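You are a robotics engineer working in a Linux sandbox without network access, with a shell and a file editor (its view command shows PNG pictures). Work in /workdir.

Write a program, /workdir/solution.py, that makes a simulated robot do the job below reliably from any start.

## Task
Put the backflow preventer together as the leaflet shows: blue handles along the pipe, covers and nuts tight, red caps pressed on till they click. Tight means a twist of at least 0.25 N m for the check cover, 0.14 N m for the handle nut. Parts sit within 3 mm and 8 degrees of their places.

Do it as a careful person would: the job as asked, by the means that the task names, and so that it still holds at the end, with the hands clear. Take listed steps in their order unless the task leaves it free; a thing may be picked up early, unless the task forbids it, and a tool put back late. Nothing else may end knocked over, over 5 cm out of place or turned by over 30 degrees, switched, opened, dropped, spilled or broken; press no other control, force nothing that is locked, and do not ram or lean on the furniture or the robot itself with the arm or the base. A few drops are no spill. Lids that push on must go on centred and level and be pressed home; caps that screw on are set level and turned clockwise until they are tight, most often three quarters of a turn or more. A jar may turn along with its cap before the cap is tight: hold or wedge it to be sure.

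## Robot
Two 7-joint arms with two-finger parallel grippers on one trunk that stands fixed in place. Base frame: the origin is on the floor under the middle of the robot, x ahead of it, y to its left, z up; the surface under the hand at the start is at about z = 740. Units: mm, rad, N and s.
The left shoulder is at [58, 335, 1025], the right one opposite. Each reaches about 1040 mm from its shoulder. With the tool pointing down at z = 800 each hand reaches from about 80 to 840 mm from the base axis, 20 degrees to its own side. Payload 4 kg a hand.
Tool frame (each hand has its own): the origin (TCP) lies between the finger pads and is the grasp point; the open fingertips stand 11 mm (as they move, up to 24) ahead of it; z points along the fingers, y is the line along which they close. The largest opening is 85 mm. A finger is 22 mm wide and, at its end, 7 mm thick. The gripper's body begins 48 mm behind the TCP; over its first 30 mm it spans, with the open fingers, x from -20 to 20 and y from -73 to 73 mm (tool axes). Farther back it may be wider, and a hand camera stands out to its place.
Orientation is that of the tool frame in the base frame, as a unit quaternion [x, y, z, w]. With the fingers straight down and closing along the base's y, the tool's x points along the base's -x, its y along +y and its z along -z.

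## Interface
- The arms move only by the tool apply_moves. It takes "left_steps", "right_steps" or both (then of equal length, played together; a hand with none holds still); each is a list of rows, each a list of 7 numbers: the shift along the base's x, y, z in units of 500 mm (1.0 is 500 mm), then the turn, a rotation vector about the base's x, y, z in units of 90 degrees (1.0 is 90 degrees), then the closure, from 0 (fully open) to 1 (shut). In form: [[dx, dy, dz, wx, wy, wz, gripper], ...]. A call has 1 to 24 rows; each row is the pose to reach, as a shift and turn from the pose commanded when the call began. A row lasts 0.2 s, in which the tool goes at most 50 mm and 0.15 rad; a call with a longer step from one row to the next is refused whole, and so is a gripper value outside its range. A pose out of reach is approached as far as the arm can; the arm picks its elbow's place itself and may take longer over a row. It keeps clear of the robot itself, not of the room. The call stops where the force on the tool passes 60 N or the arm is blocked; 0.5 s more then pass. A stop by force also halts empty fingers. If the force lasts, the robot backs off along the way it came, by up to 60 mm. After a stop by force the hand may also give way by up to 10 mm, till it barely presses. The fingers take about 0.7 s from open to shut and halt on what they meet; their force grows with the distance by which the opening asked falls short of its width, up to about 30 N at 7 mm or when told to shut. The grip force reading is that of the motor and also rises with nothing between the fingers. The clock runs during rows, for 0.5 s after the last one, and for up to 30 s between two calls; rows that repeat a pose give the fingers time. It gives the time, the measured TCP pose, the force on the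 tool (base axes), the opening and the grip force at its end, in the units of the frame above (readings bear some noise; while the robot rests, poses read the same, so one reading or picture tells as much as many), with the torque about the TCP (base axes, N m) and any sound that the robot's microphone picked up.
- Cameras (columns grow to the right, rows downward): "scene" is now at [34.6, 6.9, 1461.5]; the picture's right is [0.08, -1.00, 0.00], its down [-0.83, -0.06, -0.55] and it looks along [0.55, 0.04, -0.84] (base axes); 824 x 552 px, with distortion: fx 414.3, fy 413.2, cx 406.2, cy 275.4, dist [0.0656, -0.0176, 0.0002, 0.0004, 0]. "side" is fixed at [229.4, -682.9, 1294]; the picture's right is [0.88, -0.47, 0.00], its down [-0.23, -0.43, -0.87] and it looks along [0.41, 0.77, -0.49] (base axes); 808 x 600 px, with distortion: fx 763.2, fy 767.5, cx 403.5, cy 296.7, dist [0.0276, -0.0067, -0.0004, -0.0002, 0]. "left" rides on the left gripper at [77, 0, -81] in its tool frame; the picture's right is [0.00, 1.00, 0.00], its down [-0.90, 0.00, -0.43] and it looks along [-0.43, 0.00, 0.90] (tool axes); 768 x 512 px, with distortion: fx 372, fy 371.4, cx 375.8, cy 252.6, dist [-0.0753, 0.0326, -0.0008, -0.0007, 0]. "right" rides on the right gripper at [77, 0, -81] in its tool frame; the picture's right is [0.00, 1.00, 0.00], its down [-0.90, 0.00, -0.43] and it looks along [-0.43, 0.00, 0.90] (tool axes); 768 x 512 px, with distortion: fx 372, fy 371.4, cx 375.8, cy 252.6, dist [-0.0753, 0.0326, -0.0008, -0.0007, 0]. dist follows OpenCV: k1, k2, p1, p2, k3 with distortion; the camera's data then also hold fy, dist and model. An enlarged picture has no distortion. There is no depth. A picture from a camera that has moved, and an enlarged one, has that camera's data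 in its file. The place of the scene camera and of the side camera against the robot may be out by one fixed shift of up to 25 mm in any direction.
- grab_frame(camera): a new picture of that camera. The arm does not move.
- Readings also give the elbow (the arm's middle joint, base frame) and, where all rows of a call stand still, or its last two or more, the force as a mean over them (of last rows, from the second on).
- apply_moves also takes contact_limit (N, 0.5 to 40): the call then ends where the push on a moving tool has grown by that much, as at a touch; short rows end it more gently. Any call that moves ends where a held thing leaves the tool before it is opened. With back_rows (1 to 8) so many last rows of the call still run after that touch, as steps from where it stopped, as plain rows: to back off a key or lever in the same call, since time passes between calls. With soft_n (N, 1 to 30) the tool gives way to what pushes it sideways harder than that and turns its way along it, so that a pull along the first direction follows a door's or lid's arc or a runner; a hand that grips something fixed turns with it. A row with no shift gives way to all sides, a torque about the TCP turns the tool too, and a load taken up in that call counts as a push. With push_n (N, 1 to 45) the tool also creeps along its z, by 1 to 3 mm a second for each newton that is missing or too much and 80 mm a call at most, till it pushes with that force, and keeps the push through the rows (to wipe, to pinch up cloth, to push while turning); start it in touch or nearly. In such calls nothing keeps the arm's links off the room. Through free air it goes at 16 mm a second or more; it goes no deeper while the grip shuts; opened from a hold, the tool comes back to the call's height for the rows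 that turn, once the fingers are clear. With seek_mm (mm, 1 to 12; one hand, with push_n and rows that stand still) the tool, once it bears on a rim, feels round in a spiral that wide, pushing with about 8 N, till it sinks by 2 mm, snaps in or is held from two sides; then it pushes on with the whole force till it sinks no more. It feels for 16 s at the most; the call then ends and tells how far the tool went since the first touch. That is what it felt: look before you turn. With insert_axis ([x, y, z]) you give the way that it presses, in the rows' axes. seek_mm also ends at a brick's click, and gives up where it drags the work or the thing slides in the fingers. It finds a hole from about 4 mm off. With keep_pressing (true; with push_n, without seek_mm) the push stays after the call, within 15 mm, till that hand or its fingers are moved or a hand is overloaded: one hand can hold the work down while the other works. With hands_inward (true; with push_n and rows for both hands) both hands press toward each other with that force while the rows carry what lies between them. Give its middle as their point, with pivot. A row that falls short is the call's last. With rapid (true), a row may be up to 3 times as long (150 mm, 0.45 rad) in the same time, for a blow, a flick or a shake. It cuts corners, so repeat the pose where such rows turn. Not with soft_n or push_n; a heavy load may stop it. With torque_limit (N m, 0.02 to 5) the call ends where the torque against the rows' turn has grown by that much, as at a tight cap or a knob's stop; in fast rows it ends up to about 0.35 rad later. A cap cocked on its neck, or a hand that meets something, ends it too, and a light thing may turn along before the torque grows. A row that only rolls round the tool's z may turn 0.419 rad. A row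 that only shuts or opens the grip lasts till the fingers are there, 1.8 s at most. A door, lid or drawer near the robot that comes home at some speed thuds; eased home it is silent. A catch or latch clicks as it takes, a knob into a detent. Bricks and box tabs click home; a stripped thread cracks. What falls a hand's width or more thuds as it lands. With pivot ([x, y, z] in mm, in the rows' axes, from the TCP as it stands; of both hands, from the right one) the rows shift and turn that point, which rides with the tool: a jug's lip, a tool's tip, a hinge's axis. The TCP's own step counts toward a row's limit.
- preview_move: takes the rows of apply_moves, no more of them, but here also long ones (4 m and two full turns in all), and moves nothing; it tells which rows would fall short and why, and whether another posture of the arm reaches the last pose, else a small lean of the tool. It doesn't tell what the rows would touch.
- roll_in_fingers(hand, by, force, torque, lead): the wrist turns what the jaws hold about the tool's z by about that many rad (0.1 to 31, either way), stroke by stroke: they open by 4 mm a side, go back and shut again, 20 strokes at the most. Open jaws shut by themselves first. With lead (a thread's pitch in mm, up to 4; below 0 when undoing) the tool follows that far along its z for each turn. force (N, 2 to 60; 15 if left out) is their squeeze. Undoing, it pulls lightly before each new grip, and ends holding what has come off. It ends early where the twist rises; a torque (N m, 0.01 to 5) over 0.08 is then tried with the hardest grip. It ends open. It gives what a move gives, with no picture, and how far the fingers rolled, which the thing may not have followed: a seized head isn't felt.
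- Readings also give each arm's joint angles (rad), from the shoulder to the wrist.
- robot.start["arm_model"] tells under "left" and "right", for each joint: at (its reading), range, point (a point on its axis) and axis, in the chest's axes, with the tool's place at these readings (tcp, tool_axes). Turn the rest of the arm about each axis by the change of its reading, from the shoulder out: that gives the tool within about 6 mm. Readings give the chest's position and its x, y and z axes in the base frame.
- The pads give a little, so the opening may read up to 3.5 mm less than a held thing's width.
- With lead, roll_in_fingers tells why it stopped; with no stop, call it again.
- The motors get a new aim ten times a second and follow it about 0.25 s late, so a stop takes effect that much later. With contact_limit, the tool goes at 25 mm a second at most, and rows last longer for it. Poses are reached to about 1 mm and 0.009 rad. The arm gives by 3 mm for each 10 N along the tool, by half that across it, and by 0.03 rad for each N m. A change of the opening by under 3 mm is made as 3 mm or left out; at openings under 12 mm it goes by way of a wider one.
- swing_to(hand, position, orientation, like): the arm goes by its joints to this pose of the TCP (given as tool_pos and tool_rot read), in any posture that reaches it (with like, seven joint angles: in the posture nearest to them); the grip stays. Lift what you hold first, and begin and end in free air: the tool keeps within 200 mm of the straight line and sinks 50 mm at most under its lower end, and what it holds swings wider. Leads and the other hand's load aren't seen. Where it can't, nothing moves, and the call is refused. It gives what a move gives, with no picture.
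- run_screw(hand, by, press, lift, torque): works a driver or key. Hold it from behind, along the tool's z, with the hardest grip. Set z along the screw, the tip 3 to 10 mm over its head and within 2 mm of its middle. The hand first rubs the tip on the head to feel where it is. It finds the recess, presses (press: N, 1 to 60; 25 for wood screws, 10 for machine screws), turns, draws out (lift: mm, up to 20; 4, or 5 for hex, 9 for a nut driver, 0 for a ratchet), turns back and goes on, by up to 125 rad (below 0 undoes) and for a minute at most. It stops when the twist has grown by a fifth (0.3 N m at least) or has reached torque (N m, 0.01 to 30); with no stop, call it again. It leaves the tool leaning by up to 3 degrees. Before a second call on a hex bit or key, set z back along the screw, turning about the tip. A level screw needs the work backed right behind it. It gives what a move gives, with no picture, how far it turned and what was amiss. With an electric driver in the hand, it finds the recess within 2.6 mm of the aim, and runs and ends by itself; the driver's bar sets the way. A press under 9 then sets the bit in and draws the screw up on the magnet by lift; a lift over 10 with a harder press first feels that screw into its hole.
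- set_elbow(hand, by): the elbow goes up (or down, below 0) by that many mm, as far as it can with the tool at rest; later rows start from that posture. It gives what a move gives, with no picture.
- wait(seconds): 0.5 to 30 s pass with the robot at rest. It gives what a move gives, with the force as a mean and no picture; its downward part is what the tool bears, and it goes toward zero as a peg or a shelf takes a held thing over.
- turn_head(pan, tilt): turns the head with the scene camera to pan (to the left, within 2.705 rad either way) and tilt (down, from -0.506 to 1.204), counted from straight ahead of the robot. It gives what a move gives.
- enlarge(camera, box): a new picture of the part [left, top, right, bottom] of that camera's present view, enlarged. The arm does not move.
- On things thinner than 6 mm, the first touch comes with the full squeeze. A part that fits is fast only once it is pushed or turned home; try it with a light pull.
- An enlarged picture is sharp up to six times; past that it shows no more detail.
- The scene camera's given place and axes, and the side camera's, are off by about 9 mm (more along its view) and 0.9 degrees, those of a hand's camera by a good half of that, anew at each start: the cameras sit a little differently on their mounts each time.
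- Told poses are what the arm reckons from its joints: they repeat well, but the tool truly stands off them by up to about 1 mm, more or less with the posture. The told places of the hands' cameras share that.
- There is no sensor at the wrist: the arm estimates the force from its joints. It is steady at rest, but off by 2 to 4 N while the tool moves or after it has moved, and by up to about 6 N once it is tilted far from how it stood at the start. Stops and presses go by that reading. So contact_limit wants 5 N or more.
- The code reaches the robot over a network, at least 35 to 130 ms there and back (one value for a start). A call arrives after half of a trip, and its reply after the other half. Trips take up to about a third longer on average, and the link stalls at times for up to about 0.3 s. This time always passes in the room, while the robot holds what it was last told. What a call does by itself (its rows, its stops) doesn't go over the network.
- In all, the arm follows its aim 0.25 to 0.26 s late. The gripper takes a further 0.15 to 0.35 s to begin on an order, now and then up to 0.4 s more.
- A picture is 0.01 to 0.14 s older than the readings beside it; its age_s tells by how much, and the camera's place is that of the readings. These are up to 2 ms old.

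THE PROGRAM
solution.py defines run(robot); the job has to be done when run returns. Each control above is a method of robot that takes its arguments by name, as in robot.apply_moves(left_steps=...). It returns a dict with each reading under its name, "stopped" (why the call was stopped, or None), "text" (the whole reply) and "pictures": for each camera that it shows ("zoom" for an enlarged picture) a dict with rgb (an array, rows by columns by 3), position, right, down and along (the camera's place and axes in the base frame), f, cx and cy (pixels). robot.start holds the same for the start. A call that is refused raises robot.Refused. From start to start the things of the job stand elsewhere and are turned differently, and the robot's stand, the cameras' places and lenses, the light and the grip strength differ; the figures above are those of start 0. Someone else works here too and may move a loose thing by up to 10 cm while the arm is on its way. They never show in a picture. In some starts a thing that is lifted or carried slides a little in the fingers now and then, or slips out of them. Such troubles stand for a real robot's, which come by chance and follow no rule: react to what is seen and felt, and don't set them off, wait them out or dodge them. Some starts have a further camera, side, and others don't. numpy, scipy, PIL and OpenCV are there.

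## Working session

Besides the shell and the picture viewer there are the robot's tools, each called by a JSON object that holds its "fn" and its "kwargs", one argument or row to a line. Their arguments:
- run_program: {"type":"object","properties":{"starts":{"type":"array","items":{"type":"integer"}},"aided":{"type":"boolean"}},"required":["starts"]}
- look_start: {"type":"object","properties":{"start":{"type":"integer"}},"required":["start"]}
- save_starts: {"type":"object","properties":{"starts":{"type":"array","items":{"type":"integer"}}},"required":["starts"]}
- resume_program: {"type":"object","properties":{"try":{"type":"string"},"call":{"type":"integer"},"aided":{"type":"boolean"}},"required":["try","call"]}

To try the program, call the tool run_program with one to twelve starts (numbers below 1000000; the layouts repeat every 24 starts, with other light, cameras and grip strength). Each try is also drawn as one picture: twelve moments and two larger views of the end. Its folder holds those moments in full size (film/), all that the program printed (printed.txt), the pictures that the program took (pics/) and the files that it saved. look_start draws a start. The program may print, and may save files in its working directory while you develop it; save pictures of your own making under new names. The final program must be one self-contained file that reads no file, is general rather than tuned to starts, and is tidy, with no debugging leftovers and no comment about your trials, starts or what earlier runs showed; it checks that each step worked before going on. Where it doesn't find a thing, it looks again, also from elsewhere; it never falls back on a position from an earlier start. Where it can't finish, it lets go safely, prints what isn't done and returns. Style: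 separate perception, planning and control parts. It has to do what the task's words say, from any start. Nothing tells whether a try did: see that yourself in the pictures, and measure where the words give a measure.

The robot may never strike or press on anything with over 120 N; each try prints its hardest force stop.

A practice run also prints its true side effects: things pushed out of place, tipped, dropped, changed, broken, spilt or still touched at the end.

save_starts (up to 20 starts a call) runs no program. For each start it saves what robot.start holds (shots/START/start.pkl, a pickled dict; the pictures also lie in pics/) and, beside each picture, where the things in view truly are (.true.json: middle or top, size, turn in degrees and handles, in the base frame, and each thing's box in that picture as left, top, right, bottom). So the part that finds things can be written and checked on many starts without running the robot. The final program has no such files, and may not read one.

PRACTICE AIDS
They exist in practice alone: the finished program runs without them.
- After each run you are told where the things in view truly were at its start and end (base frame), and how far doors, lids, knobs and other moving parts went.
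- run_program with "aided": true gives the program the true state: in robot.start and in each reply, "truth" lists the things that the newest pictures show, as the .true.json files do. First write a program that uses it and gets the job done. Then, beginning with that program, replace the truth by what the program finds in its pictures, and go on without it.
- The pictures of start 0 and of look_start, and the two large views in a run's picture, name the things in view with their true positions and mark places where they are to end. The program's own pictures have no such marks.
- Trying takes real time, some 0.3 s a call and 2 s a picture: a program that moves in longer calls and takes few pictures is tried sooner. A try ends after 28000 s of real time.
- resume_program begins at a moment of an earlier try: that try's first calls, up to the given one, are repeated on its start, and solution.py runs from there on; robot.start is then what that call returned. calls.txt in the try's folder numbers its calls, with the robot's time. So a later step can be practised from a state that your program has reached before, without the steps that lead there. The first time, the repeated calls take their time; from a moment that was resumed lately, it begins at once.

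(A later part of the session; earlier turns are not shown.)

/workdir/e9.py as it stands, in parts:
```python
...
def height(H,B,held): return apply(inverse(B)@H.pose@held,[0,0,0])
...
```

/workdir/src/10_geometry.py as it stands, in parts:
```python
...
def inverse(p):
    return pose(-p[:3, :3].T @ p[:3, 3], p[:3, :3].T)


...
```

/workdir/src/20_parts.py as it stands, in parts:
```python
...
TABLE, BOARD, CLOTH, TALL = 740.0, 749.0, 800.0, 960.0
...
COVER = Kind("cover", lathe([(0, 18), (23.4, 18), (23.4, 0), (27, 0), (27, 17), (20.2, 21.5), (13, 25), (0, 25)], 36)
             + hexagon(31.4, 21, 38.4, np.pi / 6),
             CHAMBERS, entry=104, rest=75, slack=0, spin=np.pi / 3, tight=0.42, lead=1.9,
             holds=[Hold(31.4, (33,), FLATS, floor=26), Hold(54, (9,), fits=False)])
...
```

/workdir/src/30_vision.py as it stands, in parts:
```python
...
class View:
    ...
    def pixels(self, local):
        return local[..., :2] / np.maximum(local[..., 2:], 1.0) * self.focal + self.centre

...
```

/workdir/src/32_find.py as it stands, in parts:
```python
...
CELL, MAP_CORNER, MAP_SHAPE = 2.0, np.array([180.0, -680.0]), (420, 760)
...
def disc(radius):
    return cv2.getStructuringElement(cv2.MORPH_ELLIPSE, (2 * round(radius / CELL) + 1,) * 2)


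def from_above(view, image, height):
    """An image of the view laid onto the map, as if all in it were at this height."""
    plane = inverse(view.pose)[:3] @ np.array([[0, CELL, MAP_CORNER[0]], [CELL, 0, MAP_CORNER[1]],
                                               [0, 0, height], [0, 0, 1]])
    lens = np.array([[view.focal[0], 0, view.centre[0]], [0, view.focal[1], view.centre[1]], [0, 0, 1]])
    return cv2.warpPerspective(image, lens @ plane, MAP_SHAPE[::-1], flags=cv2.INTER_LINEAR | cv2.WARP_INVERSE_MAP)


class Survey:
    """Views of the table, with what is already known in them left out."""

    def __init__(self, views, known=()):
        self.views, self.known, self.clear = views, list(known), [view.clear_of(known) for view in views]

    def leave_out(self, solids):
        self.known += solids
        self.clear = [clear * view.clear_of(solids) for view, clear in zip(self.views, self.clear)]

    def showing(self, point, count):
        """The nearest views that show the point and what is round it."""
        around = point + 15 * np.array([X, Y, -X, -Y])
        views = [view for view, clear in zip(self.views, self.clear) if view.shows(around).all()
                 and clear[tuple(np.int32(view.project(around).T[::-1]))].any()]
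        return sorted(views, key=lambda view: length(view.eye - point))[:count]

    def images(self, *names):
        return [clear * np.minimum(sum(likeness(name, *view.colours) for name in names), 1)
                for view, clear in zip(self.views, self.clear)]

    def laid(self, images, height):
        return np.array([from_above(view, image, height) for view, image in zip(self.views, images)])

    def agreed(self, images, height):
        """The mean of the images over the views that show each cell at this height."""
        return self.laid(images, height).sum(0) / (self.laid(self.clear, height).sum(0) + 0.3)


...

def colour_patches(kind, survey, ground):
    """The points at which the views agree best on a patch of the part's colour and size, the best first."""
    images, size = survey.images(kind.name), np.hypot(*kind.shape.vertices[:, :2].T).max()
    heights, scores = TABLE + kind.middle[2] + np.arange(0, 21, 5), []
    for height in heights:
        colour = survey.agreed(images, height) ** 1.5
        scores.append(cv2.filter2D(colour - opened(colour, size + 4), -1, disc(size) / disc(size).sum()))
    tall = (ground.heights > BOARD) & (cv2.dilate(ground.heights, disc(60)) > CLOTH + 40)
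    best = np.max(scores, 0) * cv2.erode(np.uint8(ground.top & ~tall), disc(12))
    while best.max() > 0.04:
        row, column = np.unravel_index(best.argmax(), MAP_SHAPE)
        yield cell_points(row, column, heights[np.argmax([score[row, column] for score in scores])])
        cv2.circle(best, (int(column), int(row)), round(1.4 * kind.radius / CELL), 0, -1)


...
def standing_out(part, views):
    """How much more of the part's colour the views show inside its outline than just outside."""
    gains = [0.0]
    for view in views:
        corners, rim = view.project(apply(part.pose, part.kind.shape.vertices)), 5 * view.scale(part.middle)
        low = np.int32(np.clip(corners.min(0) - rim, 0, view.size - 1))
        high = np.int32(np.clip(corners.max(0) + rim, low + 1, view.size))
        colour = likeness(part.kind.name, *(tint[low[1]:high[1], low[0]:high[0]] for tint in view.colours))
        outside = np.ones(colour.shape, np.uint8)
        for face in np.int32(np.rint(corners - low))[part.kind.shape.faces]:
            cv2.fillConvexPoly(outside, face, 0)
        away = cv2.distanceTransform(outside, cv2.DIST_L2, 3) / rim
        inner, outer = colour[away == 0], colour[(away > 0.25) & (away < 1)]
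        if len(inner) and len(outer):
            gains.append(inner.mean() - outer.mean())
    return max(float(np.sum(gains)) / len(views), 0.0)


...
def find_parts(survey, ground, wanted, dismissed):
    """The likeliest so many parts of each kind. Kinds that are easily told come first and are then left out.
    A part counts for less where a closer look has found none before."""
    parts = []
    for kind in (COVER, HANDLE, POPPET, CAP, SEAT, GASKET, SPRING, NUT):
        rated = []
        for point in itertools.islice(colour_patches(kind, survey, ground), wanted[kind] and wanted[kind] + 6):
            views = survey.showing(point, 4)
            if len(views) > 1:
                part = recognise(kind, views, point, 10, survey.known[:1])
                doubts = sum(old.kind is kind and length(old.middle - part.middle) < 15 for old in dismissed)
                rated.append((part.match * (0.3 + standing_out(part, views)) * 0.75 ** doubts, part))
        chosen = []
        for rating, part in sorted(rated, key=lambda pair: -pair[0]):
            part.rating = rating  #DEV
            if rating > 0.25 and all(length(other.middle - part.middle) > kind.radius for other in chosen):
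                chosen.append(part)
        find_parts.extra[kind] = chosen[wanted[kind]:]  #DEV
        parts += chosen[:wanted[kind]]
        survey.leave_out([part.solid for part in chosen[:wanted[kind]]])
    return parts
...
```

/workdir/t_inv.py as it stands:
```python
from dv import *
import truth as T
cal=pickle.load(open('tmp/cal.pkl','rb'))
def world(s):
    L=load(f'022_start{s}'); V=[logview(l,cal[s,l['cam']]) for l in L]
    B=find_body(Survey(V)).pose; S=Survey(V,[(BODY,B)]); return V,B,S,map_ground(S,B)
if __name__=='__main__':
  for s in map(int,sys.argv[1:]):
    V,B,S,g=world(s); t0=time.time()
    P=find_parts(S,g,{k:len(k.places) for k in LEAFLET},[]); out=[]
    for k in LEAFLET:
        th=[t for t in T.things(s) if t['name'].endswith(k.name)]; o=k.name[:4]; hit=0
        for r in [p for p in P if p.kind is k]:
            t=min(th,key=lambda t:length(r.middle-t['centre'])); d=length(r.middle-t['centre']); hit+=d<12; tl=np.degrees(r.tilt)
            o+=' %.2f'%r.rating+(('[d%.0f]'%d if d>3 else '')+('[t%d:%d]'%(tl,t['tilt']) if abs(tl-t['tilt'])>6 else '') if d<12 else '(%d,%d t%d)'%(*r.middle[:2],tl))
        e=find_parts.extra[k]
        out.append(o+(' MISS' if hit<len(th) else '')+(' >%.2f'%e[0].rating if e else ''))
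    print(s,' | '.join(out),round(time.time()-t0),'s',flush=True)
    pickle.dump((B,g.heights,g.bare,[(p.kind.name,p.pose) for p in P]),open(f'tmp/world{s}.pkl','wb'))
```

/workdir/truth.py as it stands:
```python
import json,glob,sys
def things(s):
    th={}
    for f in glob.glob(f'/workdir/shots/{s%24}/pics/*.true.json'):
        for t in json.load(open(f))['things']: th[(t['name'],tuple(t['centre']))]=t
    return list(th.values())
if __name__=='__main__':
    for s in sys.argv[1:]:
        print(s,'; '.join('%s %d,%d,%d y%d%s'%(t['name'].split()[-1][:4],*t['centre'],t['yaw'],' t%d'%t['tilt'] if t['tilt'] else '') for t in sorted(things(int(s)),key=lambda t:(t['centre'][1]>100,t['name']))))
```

View /workdir/tmp/a.png

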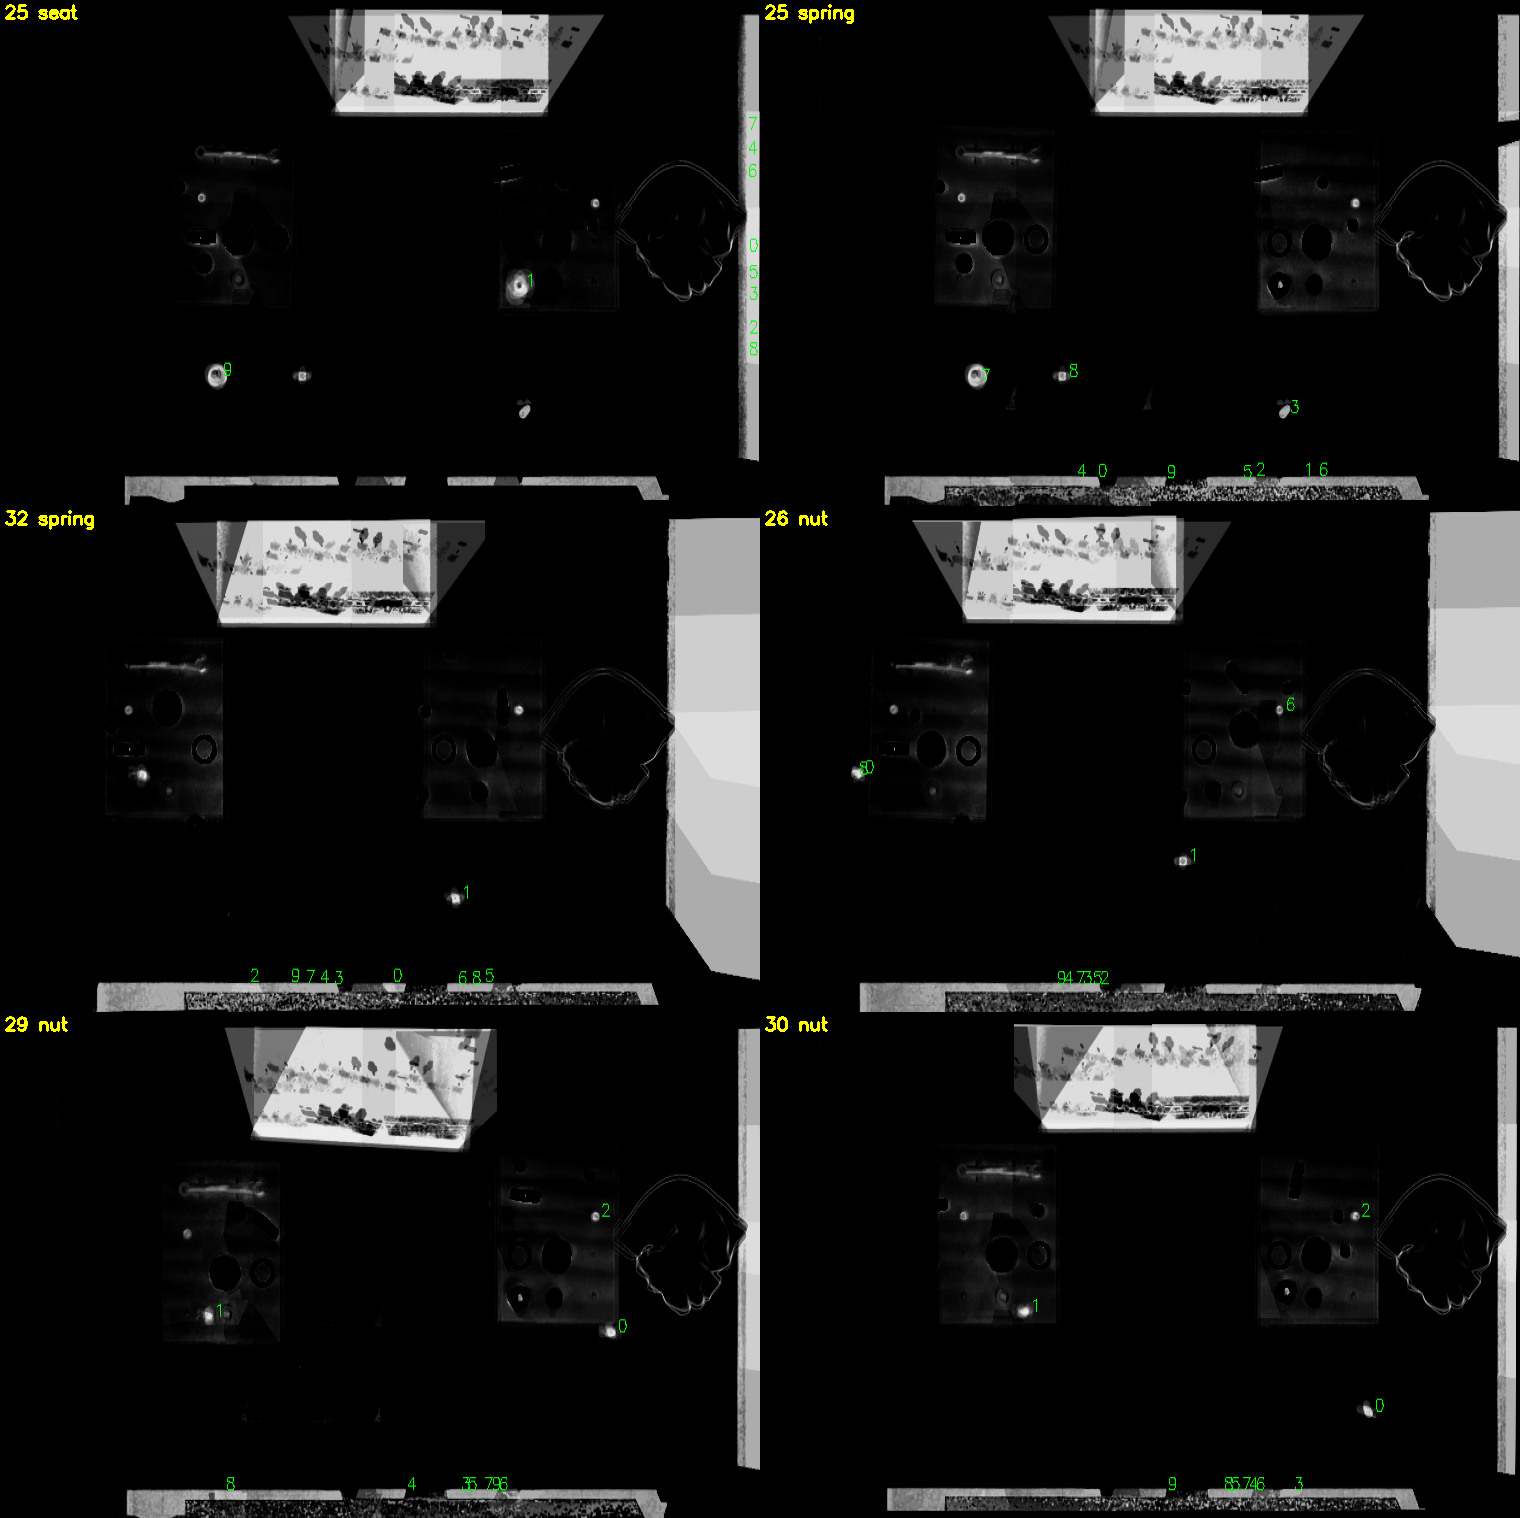

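```bash
cd /workdir && python3 - <<'E'
s=open('src/32_find.py').read()
a=s.index('def from_above'); b=s.index('class Survey')
s=s[:a]+'''def map_to_picture(view, height):
    """The homography from the map, at this height, to the view's pixels."""
    plane = np.array([[0, CELL, MAP_CORNER[0]], [CELL, 0, MAP_CORNER[1]], [0, 0, height], [0, 0, 1]])
    return np.c_[np.diag([*view.focal, 1])[:, :2], [*view.centre, 1]] @ inverse(view.pose)[:3] @ plane


def from_above(view, image, height):
    """An image of the view laid onto the map, as if all in it were at this height."""
    return cv2.warpPerspective(image, map_to_picture(view, height), MAP_SHAPE[::-1],
                               flags=cv2.INTER_LINEAR | cv2.WARP_INVERSE_MAP)


'''+s[b:]
s=s.replace('''    def showing(self''','''    def confine(self, area):
        """Leaves out what does not stand against this area of the table."""
        for view, clear in zip(self.views, self.clear):
            clear *= cv2.warpPerspective(np.uint8(area), map_to_picture(view, TABLE), tuple(map(int, view.size)))

    def showing(self''')
s=s.replace('''    tall = (ground.heights > BOARD) & (cv2.dilate(ground.heights, disc(60)) > CLOTH + 40)
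    best = np.max(scores, 0) * cv2.erode(np.uint8(ground.top & ~tall), disc(12))
''','''    best = np.max(scores, 0)
''').replace("def colour_patches(kind, survey, ground):","def colour_patches(kind, survey):").replace("colour_patches(kind, survey, ground)","colour_patches(kind, survey)")
s=s.replace('''    parts = []
    for kind in (COVER''','''    tall = (ground.heights > BOARD) & (cv2.dilate(ground.heights, disc(60)) > CLOTH + 40)
    survey.confine(cv2.erode(np.uint8(ground.top & ~tall), disc(6)))
    parts = []
    for kind in (COVER''').replace("if len(views) > 1:","if views:")
s=s.replace("    return max(float(np.sum(gains)) / len(views), 0.0)","    return max(float(np.sum(gains)) / (len(views) + 0.3), 0.0)")
open('src/32_find.py','w').write(s)
E
python3 t_inv.py 24 25 26 27 28 29 > tmp/o1 & python3 t_inv.py 30 31 32 33 34 35 > tmp/o2; wait; cat tmp/o1 tmp/o2 | sed 's/cap.*| seat/seat/; s/| popp[^|]*//; s/| cove.*| nut/| nut/'
```

```text
24 seat 0.68 0.65 >0.33 | spri 0.67 0.66 >0.39 | gask 0.64 0.58 | nut 0.59[t12:0] 0.30(900,298 t77) MISS >0.27 13 s
25 seat 0.69 0.56 >0.35 | spri 0.65 0.55 >0.26 | gask 0.58 0.54 | nut 0.52 0.28(862,-255 t94) MISS 12 s
26 seat 0.75 0.71 >0.38 | spri 0.71 0.61 >0.25 | gask 0.59 0.50 | nut 0.26(863,11 t73) MISS 13 s
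27 seat 0.61[d4] 0.47 >0.35 | spri 0.56[d3] 0.54 >0.29 | gask 0.53 0.48 | nut MISS 12 s
28 seat 0.65 0.47 >0.37 | spri 0.60[d3] 0.36(833,-54 t80) MISS >0.28 | gask 0.56 0.54 | nut MISS 12 s
29 seat 0.67 0.62 >0.28 | spri 0.65 0.44 >0.32 | gask 0.57 0.56 | nut 0.29(810,-88 t75) MISS 12 s
30 seat 0.73 0.66 >0.36 | spri 0.72 0.55 >0.30 | gask 0.58 0.58 | nut 0.27(851,273 t91) MISS 13 s
31 seat 0.63 0.51 >0.32 | spri 0.59 0.51 >0.30 | gask 0.56 0.52 | nut 0.35(538,-639 t45) MISS 12 s
32 seat 0.74 0.73 | spri 0.68 0.61 >0.32 | gask 0.56 0.53 | nut 0.58[d3][t16:0] MISS 12 s
33 seat 0.74 0.71 >0.41 | spri 0.70 0.68 >0.34 | gask 0.62 0.60 | nut MISS 12 s
34 seat 0.66 0.55 | spri 0.63 0.48 >0.27 | gask 0.57 0.54 | nut 0.32(822,329 t75) 0.25(837,-83 t78) MISS 12 s
35 seat 0.67 0.67 >0.33 | spri 0.61[d4] 0.43[d4][t58:90] >0.33 | gask 0.55 0.50 | nut 0.42(880,-261 t73) 0.26(909,147 t74) MISS 12 s
```

```bash
cd /workdir && ls && wc -l src/* && cat src/00_dev.py src/10_geometry.py src/20_parts.py
```

```text
__pycache__
ba0.py
camtool.py
dev.py
dv.py
e1.py
e10.py
e11.py
e2.py
e3.py
e4.py
e5.py
e6.py
e7.py
e8.py
e9.py
fit2.py
fitbody.py
fitparts.py
mk.sh
mont.py
ortho.py
parts_data.py
pics
runs
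shots
solution.py
src
start0
starts.py
t_ground.py
t_inv.py
tints.py
tmp
truth.py
tune.py
xl2.py
xl3.py
xlib.py
   16 src/00_dev.py
  193 src/10_geometry.py
  137 src/20_parts.py
  194 src/30_vision.py
  282 src/32_find.py
   68 src/40_arm.py
  124 src/60_hand.py
 1014 total
import time, pickle, json, sys
LOG=[]; TAG=['']
def say(*a): print(*a,file=open('say.txt','a'))
def trace(link,control,arguments,reply):
    link.n=getattr(link,'n',0)+1
    r=link.readings
    if control in ('grab_frame','enlarge'): return
    hs=[h for h in ('left','right') if h+'_steps' in arguments or arguments.get('hand')==h]
    extra=[l[:330] for l in reply['text'].split('\n') if not l.startswith(('left_','right_','chest','head pan','time')) and 'joints allow' not in l]
    opt=' '.join('%s=%s'%(k[:7],len(v) if k.endswith('steps') else (np.round(v,2).tolist() if not isinstance(v,(str,bool)) else v)) for k,v in arguments.items())
    say('  .%d'%link.n,r['time'],control[:5].replace('apply',''),opt,*['%s F%s T%s o%s/%s q%s'%(r[h+'_tool_pos'],r[h+'_wrist_force'],r[h+'_torque'][2],r[h+'_opening'],r[h+'_finger_force'],[round(r[h+'_joint angles'][k],1) for k in (2,5,6)]) for h in hs or (['left','right'] if control=='wait' else [])],*extra)
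def keep(hand,pic,box):
    pic={k:v for k,v in pic.items() if k!='truth'}; pic['rgb']=cv2.imencode('.jpg',np.asarray(pic['rgb'])[...,::-1],[1,97,cv2.IMWRITE_JPEG_SAMPLING_FACTOR,cv2.IMWRITE_JPEG_SAMPLING_FACTOR_444])[1]
    h=hand.side
    LOG.append(dict(n=hand.link.n,tag=TAG[0],cam=h,box=box,pic=pic,mount=hand.mount,state={k:v for k,v in hand.link.readings.items() if k.startswith(h)}))
def save(): pickle.dump(LOG,open('log.pkl','wb'))
import itertools
from dataclasses import dataclass
from functools import cached_property, lru_cache

import cv2
import numpy as np
from scipy import ndimage
from scipy.spatial.transform import Rotation

# ======================================================================================
# Geometry. Lengths are in mm, angles in rad; a pose is a 4 x 4 matrix.
# ======================================================================================

X, Y, UP = np.eye(3)


def unit(v):
    return v / np.maximum(np.linalg.norm(v, axis=-1, keepdims=True), 1e-12)


def length(v):
    return float(np.linalg.norm(v))


def turn(rotvec):
    return cv2.Rodrigues(np.asarray(rotvec, float))[0]


def rotvec_of(rot):
    return Rotation.from_matrix(rot).as_rotvec()


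def angle_between(a, b):
    return float(np.arctan2(length(np.cross(a, b)), np.dot(a, b)))


def swing(a, b):
    """The shortest rotation that takes direction a to direction b."""
    axis = np.cross(a, b)
    if length(axis) < 1e-9:
        axis = np.cross(a, X if abs(a[0]) < 0.9 else Y)
    return turn(unit(axis) * angle_between(a, b))


def wrap(angle, period=2 * np.pi):
    return (angle + period / 2) % period - period / 2


def heading(v):
    return float(np.arctan2(v[1], v[0]))


def level(angle):
    """The horizontal direction with this heading."""
    return np.array([np.cos(angle), np.sin(angle), 0.0])


def pose(position=(0, 0, 0), rot=np.eye(3)):
    matrix = np.eye(4)
    matrix[:3, :3], matrix[:3, 3] = rot, position
    return matrix


def inverse(p):
    return pose(-p[:3, :3].T @ p[:3, 3], p[:3, :3].T)


def apply(p, points):
    return np.asarray(points, float) @ p[:3, :3].T + p[:3, 3]


def shifted(p, by):
    return pose(p[:3, 3] + by, p[:3, :3])


def nudged(p, step):
    """The pose shifted by step[:3] and turned about its own origin by step[3:], in outer axes."""
    return pose(p[:3, 3] + step[:3], turn(step[3:]) @ p[:3, :3])


def rise(value, start, end):
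    """Goes from 0 at start to 1 at end, in either direction."""
    return np.clip((value - start) / (end - start), 0, 1)


def sphere(step):
    """Directions about this angle apart, in rings from straight up to straight down."""
    return np.array([np.sin(tilt) * level(around) + np.cos(tilt) * UP
                     for tilt in np.linspace(0, np.pi, round(np.pi / step) + 1)
                     for around in np.linspace(0, 2 * np.pi, max(round(2 * np.pi * np.sin(tilt) / step), 1), False)])


class Shape:
    """A solid made of convex four-sided faces, which can tell the edges that a camera sees of it."""

    def __init__(self, vertices, faces):
        self.vertices, self.faces = np.asarray(vertices, float), np.asarray(faces)
        corner = self.vertices[self.faces]
        self.areas = np.cross(corner[:, 2] - corner[:, 0], corner[:, 3] - corner[:, 1]) / 2
        self.normals = unit(self.areas)
        ends = np.sort(np.stack([self.faces, np.roll(self.faces, -1, 1)], -1).reshape(-1, 2), 1)
        order = np.lexsort(ends.T)
        paired = np.flatnonzero((ends[order[1:]] == ends[order[:-1]]).all(1))
        self.edges = ends[order[paired]]
        self.sides = np.stack([order[paired], order[paired + 1]], 1) // 4
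        self.crease = (self.normals[self.sides[:, 0]] * self.normals[self.sides[:, 1]]).sum(1) < 0.88

    def __add__(self, other):
        return Shape(np.vstack([self.vertices, other.vertices]),
                     np.vstack([self.faces, other.faces + len(self.vertices)]))

    def at(self, position=(0, 0, 0), rot=np.eye(3)):
        return Shape(self.vertices @ rot.T + position, self.faces)

    def facing(self, eye):
        return ((eye - self.vertices[self.faces[:, 0]]) * self.normals).sum(1) > 0

    def hides(self, eye, points):
        """Which of the points lie behind the shape, seen from the eye."""
        front = self.facing(eye)
        corner = self.vertices[self.faces[front]] - eye
        normals, rays = self.normals[front], (points - eye).T.astype(np.float32)
        hidden = normals.astype(np.float32) @ rays < (normals * corner[:, 0]).sum(1)[:, None] - 0.05
        for k in range(4):
            hidden &= np.cross(corner[:, k], corner[:, (k + 1) % 4]).astype(np.float32) @ rays <= 0
        return hidden.any(0)

    def outline(self, eye, spacing):
        """Points along the creases and contours in sight, spaced by an angle of view.

        Gives each point's edge and its share of the way along that edge."""
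        front = self.facing(eye)[self.sides]
        shown = np.flatnonzero((front[:, 0] != front[:, 1]) | (self.crease & front.any(1)))
        ends = unit(self.vertices[self.edges[shown]] - eye)
        span = np.linalg.norm(ends[:, 1] - ends[:, 0], axis=1)
        total = np.cumsum(span)
        along = np.arange(spacing / 2, total[-1], spacing)
        index = np.searchsorted(total, along)
        edge, share = shown[index], 1 - (total[index] - along) / span[index]
        seen = ~self.hides(eye, self.on_edges(edge, share)[0])
        return edge[seen], share[seen]

    def on_edges(self, edge, share):
        a, b = self.vertices[self.edges[edge, 0]], self.vertices[self.edges[edge, 1]]
        return a + (b - a) * share[:, None], unit(b - a)

    def surface(self, eye, count):
        """So many points spread over the surface in sight."""
        corner, chance = self.vertices[self.faces], np.random.default_rng(0)
        seen = np.maximum((self.areas * unit(eye - corner[:, 0])).sum(1), 0)
        points = (corner[chance.choice(len(seen), 3 * count, p=seen / seen.sum())]
                  * chance.dirichlet(np.ones(4), 3 * count)[..., None]).sum(1)
        return np.resize(points[~self.hides(eye, points)], (count, 3))


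def skin(rings):
    """The solid bounded by a closed series of rings of points. A ring of like points is a pole."""
    rings = np.asarray(rings, float)
    ring = np.arange(rings.size // 3).reshape(rings.shape[:2])
    pole = np.ptp(rings, axis=1).max(1) < 1e-9
    ring[pole] = ring[pole, :1]
    upper = np.roll(ring, -1, 0)
    faces = np.stack([ring, np.roll(ring, -1, 1), np.roll(upper, -1, 1), upper], -1)
    return Shape(rings.reshape(-1, 3), faces[~(pole & np.roll(pole, -1))].reshape(-1, 4))


def circle(radius, height, sides, phase=0.0):
    return [radius * level(phase + 2 * np.pi * k / sides) + height * UP for k in range(sides)]


def lathe(profile, sides=24, phase=0.0):
    """The solid swept by a closed (radius, height) profile that runs outward at the bottom."""
    return skin([circle(radius, height, sides, phase) for radius, height in profile])


def rod(radius, bottom, top, sides=24, phase=0.0, chamfer=0.0):
    crown = [(radius, top - chamfer), (radius - chamfer, top)] if chamfer else [(radius, top)]
    return lathe([(0, bottom), (radius, bottom), *crown, (0, top)], sides, phase)


def hexagon(flats, bottom, top, phase=0.0):
    return rod(flats / np.sqrt(3), bottom, top, 6, phase)


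def block(low, high):
    return Shape(list(itertools.product(*zip(low, high))),
                 [(0, 1, 3, 2), (4, 6, 7, 5), (0, 4, 5, 1), (2, 3, 7, 6), (0, 2, 6, 4), (1, 5, 7, 3)])


def slab(corners, half):
    """The solid between x = -half and x = half over four (y, z) corners, given counterclockwise."""
    a, b, c, d = corners
    return Shape([(x, *corner) for x in (-half, half) for corner in (a, d, b, c)], block(-UP, UP).faces)


# ======================================================================================
# The things of the job. A part's frame has its origin under its middle and z along its axis.
# The body's frame has its origin under the plate, x along the pipe and the cocks toward -y.
# ======================================================================================

TABLE, BOARD, CLOTH, TALL = 740.0, 749.0, 800.0, 960.0
CHAMBERS, STEMS = [(-42, 0), (42, 0)], [(-128, 0), (128, 0)]
COCKS = [(-86, -40), (0, -40), (86, -40)]


def body_shape():
    shape = block((-159.7, -59.4, 0), (159.7, 59.4, 10)) + block((-55, -56.9, 9), (55, -42.8, 10.2))
    shape += rod(16, -110, 110).at((0, 0, 42), turn(Y * np.pi / 2))
    for x, y in CHAMBERS:
        shape += lathe([(0, 21), (16, 21.5), (19.5, 24), (22, 28), (23, 33), (23, 83.1), (19.55, 83.1),
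                        (18.35, 81.9), (18.35, 61.1), (0, 61.1)], 40).at((x, y, 0))
    for x, y in STEMS:
        shape += (rod(9.9, 45, 67.8) + rod(5.55, 67, 77.5, 4, np.pi / 4) + rod(4, 77, 89, 16, chamfer=1)).at((x, y, 0))
        valve = hexagon(33, 100.3, 112.7, np.pi / 6) + hexagon(33, 143.3, 155.7, np.pi / 6) + rod(18.55, 82, 94)
        valve += lathe([(0, 112), (16.2, 112), (18, 118), (19, 124), (19, 132), (18, 138), (16.2, 144), (0, 144)])
        shape += valve.at((0, 0, 42), turn(Y * np.sign(x) * np.pi / 2))
    for x, y in COCKS:
        shape += (hexagon(14.8, 35.3, 56, np.pi / 6) + rod(4.8, 55, 66, 16, chamfer=1)).at((x, y, 0))
        shape += rod(5.9, 5, 38, 12).at((x, 0, 42.1), turn(X * np.pi / 2))
    return shape


def handle_shape():
    def ring(quarter, z):
        half = quarter + [(-x, y) for x, y in quarter[::-1]]
        return [(side * x, side * y, z) for side in (1, -1) for x, y in half]
    rim = [(28.6, 3.7), (28.1, 5.6), (26.6, 7.0), (24.6, 7.6), (9.8, 8.8)]
    hole = [(4.35, 1), (4.35, 2), (4.35, 3), (4.35, 4.35), (2, 4.35)]
    return skin([ring(hole, 0), ring(rim, 0), ring(rim, 11), ring(hole, 11)])


def nut_shape():
    def ring(z):
        return [6.55 / np.cos(wrap(a, np.pi / 3)) * level(a) + z * UP for a in np.arange(24) * np.pi / 12]
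    return skin([circle(4.3, 0, 24), ring(0), ring(6.4), circle(4.3, 6.4, 24)])


BODY = body_shape()


@dataclass(frozen=True)
class Hold:
    """A way to take a part between the pads, across its axis."""
    width: float
    heights: tuple                  # points of the axis to go for, the best first
    lines: tuple = tuple(range(0, 360, 15))     # headings of the closing line, in degrees
    floor: float = -np.inf          # the pads must stay above this height
    squeeze: float = 8.0            # by how much less than the width the fingers are asked to open
    fits: bool = True               # whether the part can be fitted from this hold


@dataclass(eq=False)
class Kind:
    """A kind of part. Heights are those of its underside in the body's frame."""
    name: str
    shape: Shape
    places: list
    entry: float                    # where it begins to engage
    rest: float                     # where it sits at the end
    slack: float                    # it may be let go this far above its rest
    holds: list
    spin: float = 0.0               # the turn about its axis after which it looks the same; 0 if round
    two_way: bool = False           # the same either way up
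    tight: float = 0.0              # the twist in N m to screw it down with
    lead: float = 0.0               # how far the hand sinks for each turn

    @property
    def middle(self):
        return self.shape.vertices[:, 2].max() / 2 * UP

    @property
    def radius(self):
        return np.linalg.norm(self.shape.vertices - self.middle, axis=1).max()


FLATS = tuple(range(0, 360, 60))
CAP = Kind("cap", lathe([(0, 11), (5.1, 11), (5.1, 1), (6.1, 0), (8.4, 0), (8.4, 14.8), (7.1, 16), (0, 16)]),
           COCKS, entry=66, rest=55.6, slack=5, holds=[Hold(16.8, (11, 8))])
SEAT = Kind("seat", lathe([(8.9, 0), (16.6, 0), (18, 1.4), (18, 30.9), (15.9, 30.9), (14.9, 29.9), (14.9, 4.9),
                           (9.9, 4.9), (8.9, 3.9)], 36),
            CHAMBERS, entry=83.1, rest=61.1, slack=7, holds=[Hold(36, (26, 16))])
POPPET = Kind("poppet", lathe([(0, 0), (7, 0), (8.4, 1.5), (8.4, 5.3), (13.4, 5.3), (14.4, 6.3), (14.4, 10.1),
                               (4.5, 12), (4.5, 45.4), (3.3, 46.6), (0, 46.6)], 32),
              CHAMBERS, entry=92, rest=61.5, slack=6, holds=[Hold(9, (39, 30), floor=15)])
SPRING = Kind("spring", lathe([(6, 0), (7.7, 0), (7.7, 33), (6, 33)]),
              CHAMBERS, entry=108, rest=72.5, slack=8, holds=[Hold(15.5, (27, 19), squeeze=3.5)], two_way=True)
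GASKET = Kind("gasket", lathe([(18.3, 0), (22.6, 0), (22.6, 3.9), (18.3, 3.9)], 36),
              CHAMBERS, entry=108, rest=83.1, slack=10, holds=[Hold(45.2, (2,), squeeze=27)], two_way=True)
COVER = Kind("cover", lathe([(0, 18), (23.4, 18), (23.4, 0), (27, 0), (27, 17), (20.2, 21.5), (13, 25), (0, 25)], 36)
             + hexagon(31.4, 21, 38.4, np.pi / 6),
             CHAMBERS, entry=104, rest=75, slack=0, spin=np.pi / 3, tight=0.42, lead=1.9,
             holds=[Hold(31.4, (33,), FLATS, floor=26), Hold(54, (9,), fits=False)])
HANDLE = Kind("handle", handle_shape(), STEMS, entry=89, rest=67.8, slack=2, spin=np.pi, two_way=True,
              holds=[Hold(17.6, (6,), (90, 270)), Hold(57.2, (6,), (0, 180), fits=False)])
NUT = Kind("nut", nut_shape(), STEMS, entry=89, rest=78.8, slack=0, spin=np.pi / 3, two_way=True, tight=0.26, lead=1.5,
           holds=[Hold(13.1, (3.2,), FLATS), Hold(15, (3.2,), tuple(range(30, 360, 60)), fits=False)])
LEAFLET = [CAP, SEAT, POPPET, SPRING, GASKET, COVER, HANDLE, NUT]


@dataclass(eq=False)
class Part:
    kind: Kind
    pose: np.ndarray
    match: float = 1.0

    @property
    def middle(self):
        return apply(self.pose, self.kind.middle)

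    @property
    def tilt(self):
        return angle_between(self.pose[:3, 2], UP)

    @property
    def solid(self):
        return self.kind.shape, self.pose


def fingertip(opening):
    """How far the fingertips stand ahead of the TCP."""
    return float(np.interp(opening, (0, 17, 29, 42, 59, 72, 85), (24.1, 24.3, 23.7, 22.1, 19.1, 15.5, 11.0)))


def fingers_shape(opening):
    """Both fingers with their links in the tool's frame, a little larger than they are."""
    gap, tip = opening / 2, fingertip(opening)
    finger = block((-11.5, gap - 0.4, tip - 38), (11.5, gap + 8, tip + 0.5))
    finger += slab([(gap + 1, tip - 48), (gap + 17, tip - 48), (gap + 14, tip - 1), (gap + 1, tip - 1)], 9)
    finger += slab([(max(gap - 9, 0), -64), (78, -64), (gap + 38, tip - 48), (gap + 1, tip - 41)], 17)
    return finger + finger.at(rot=turn(np.pi * UP))
```

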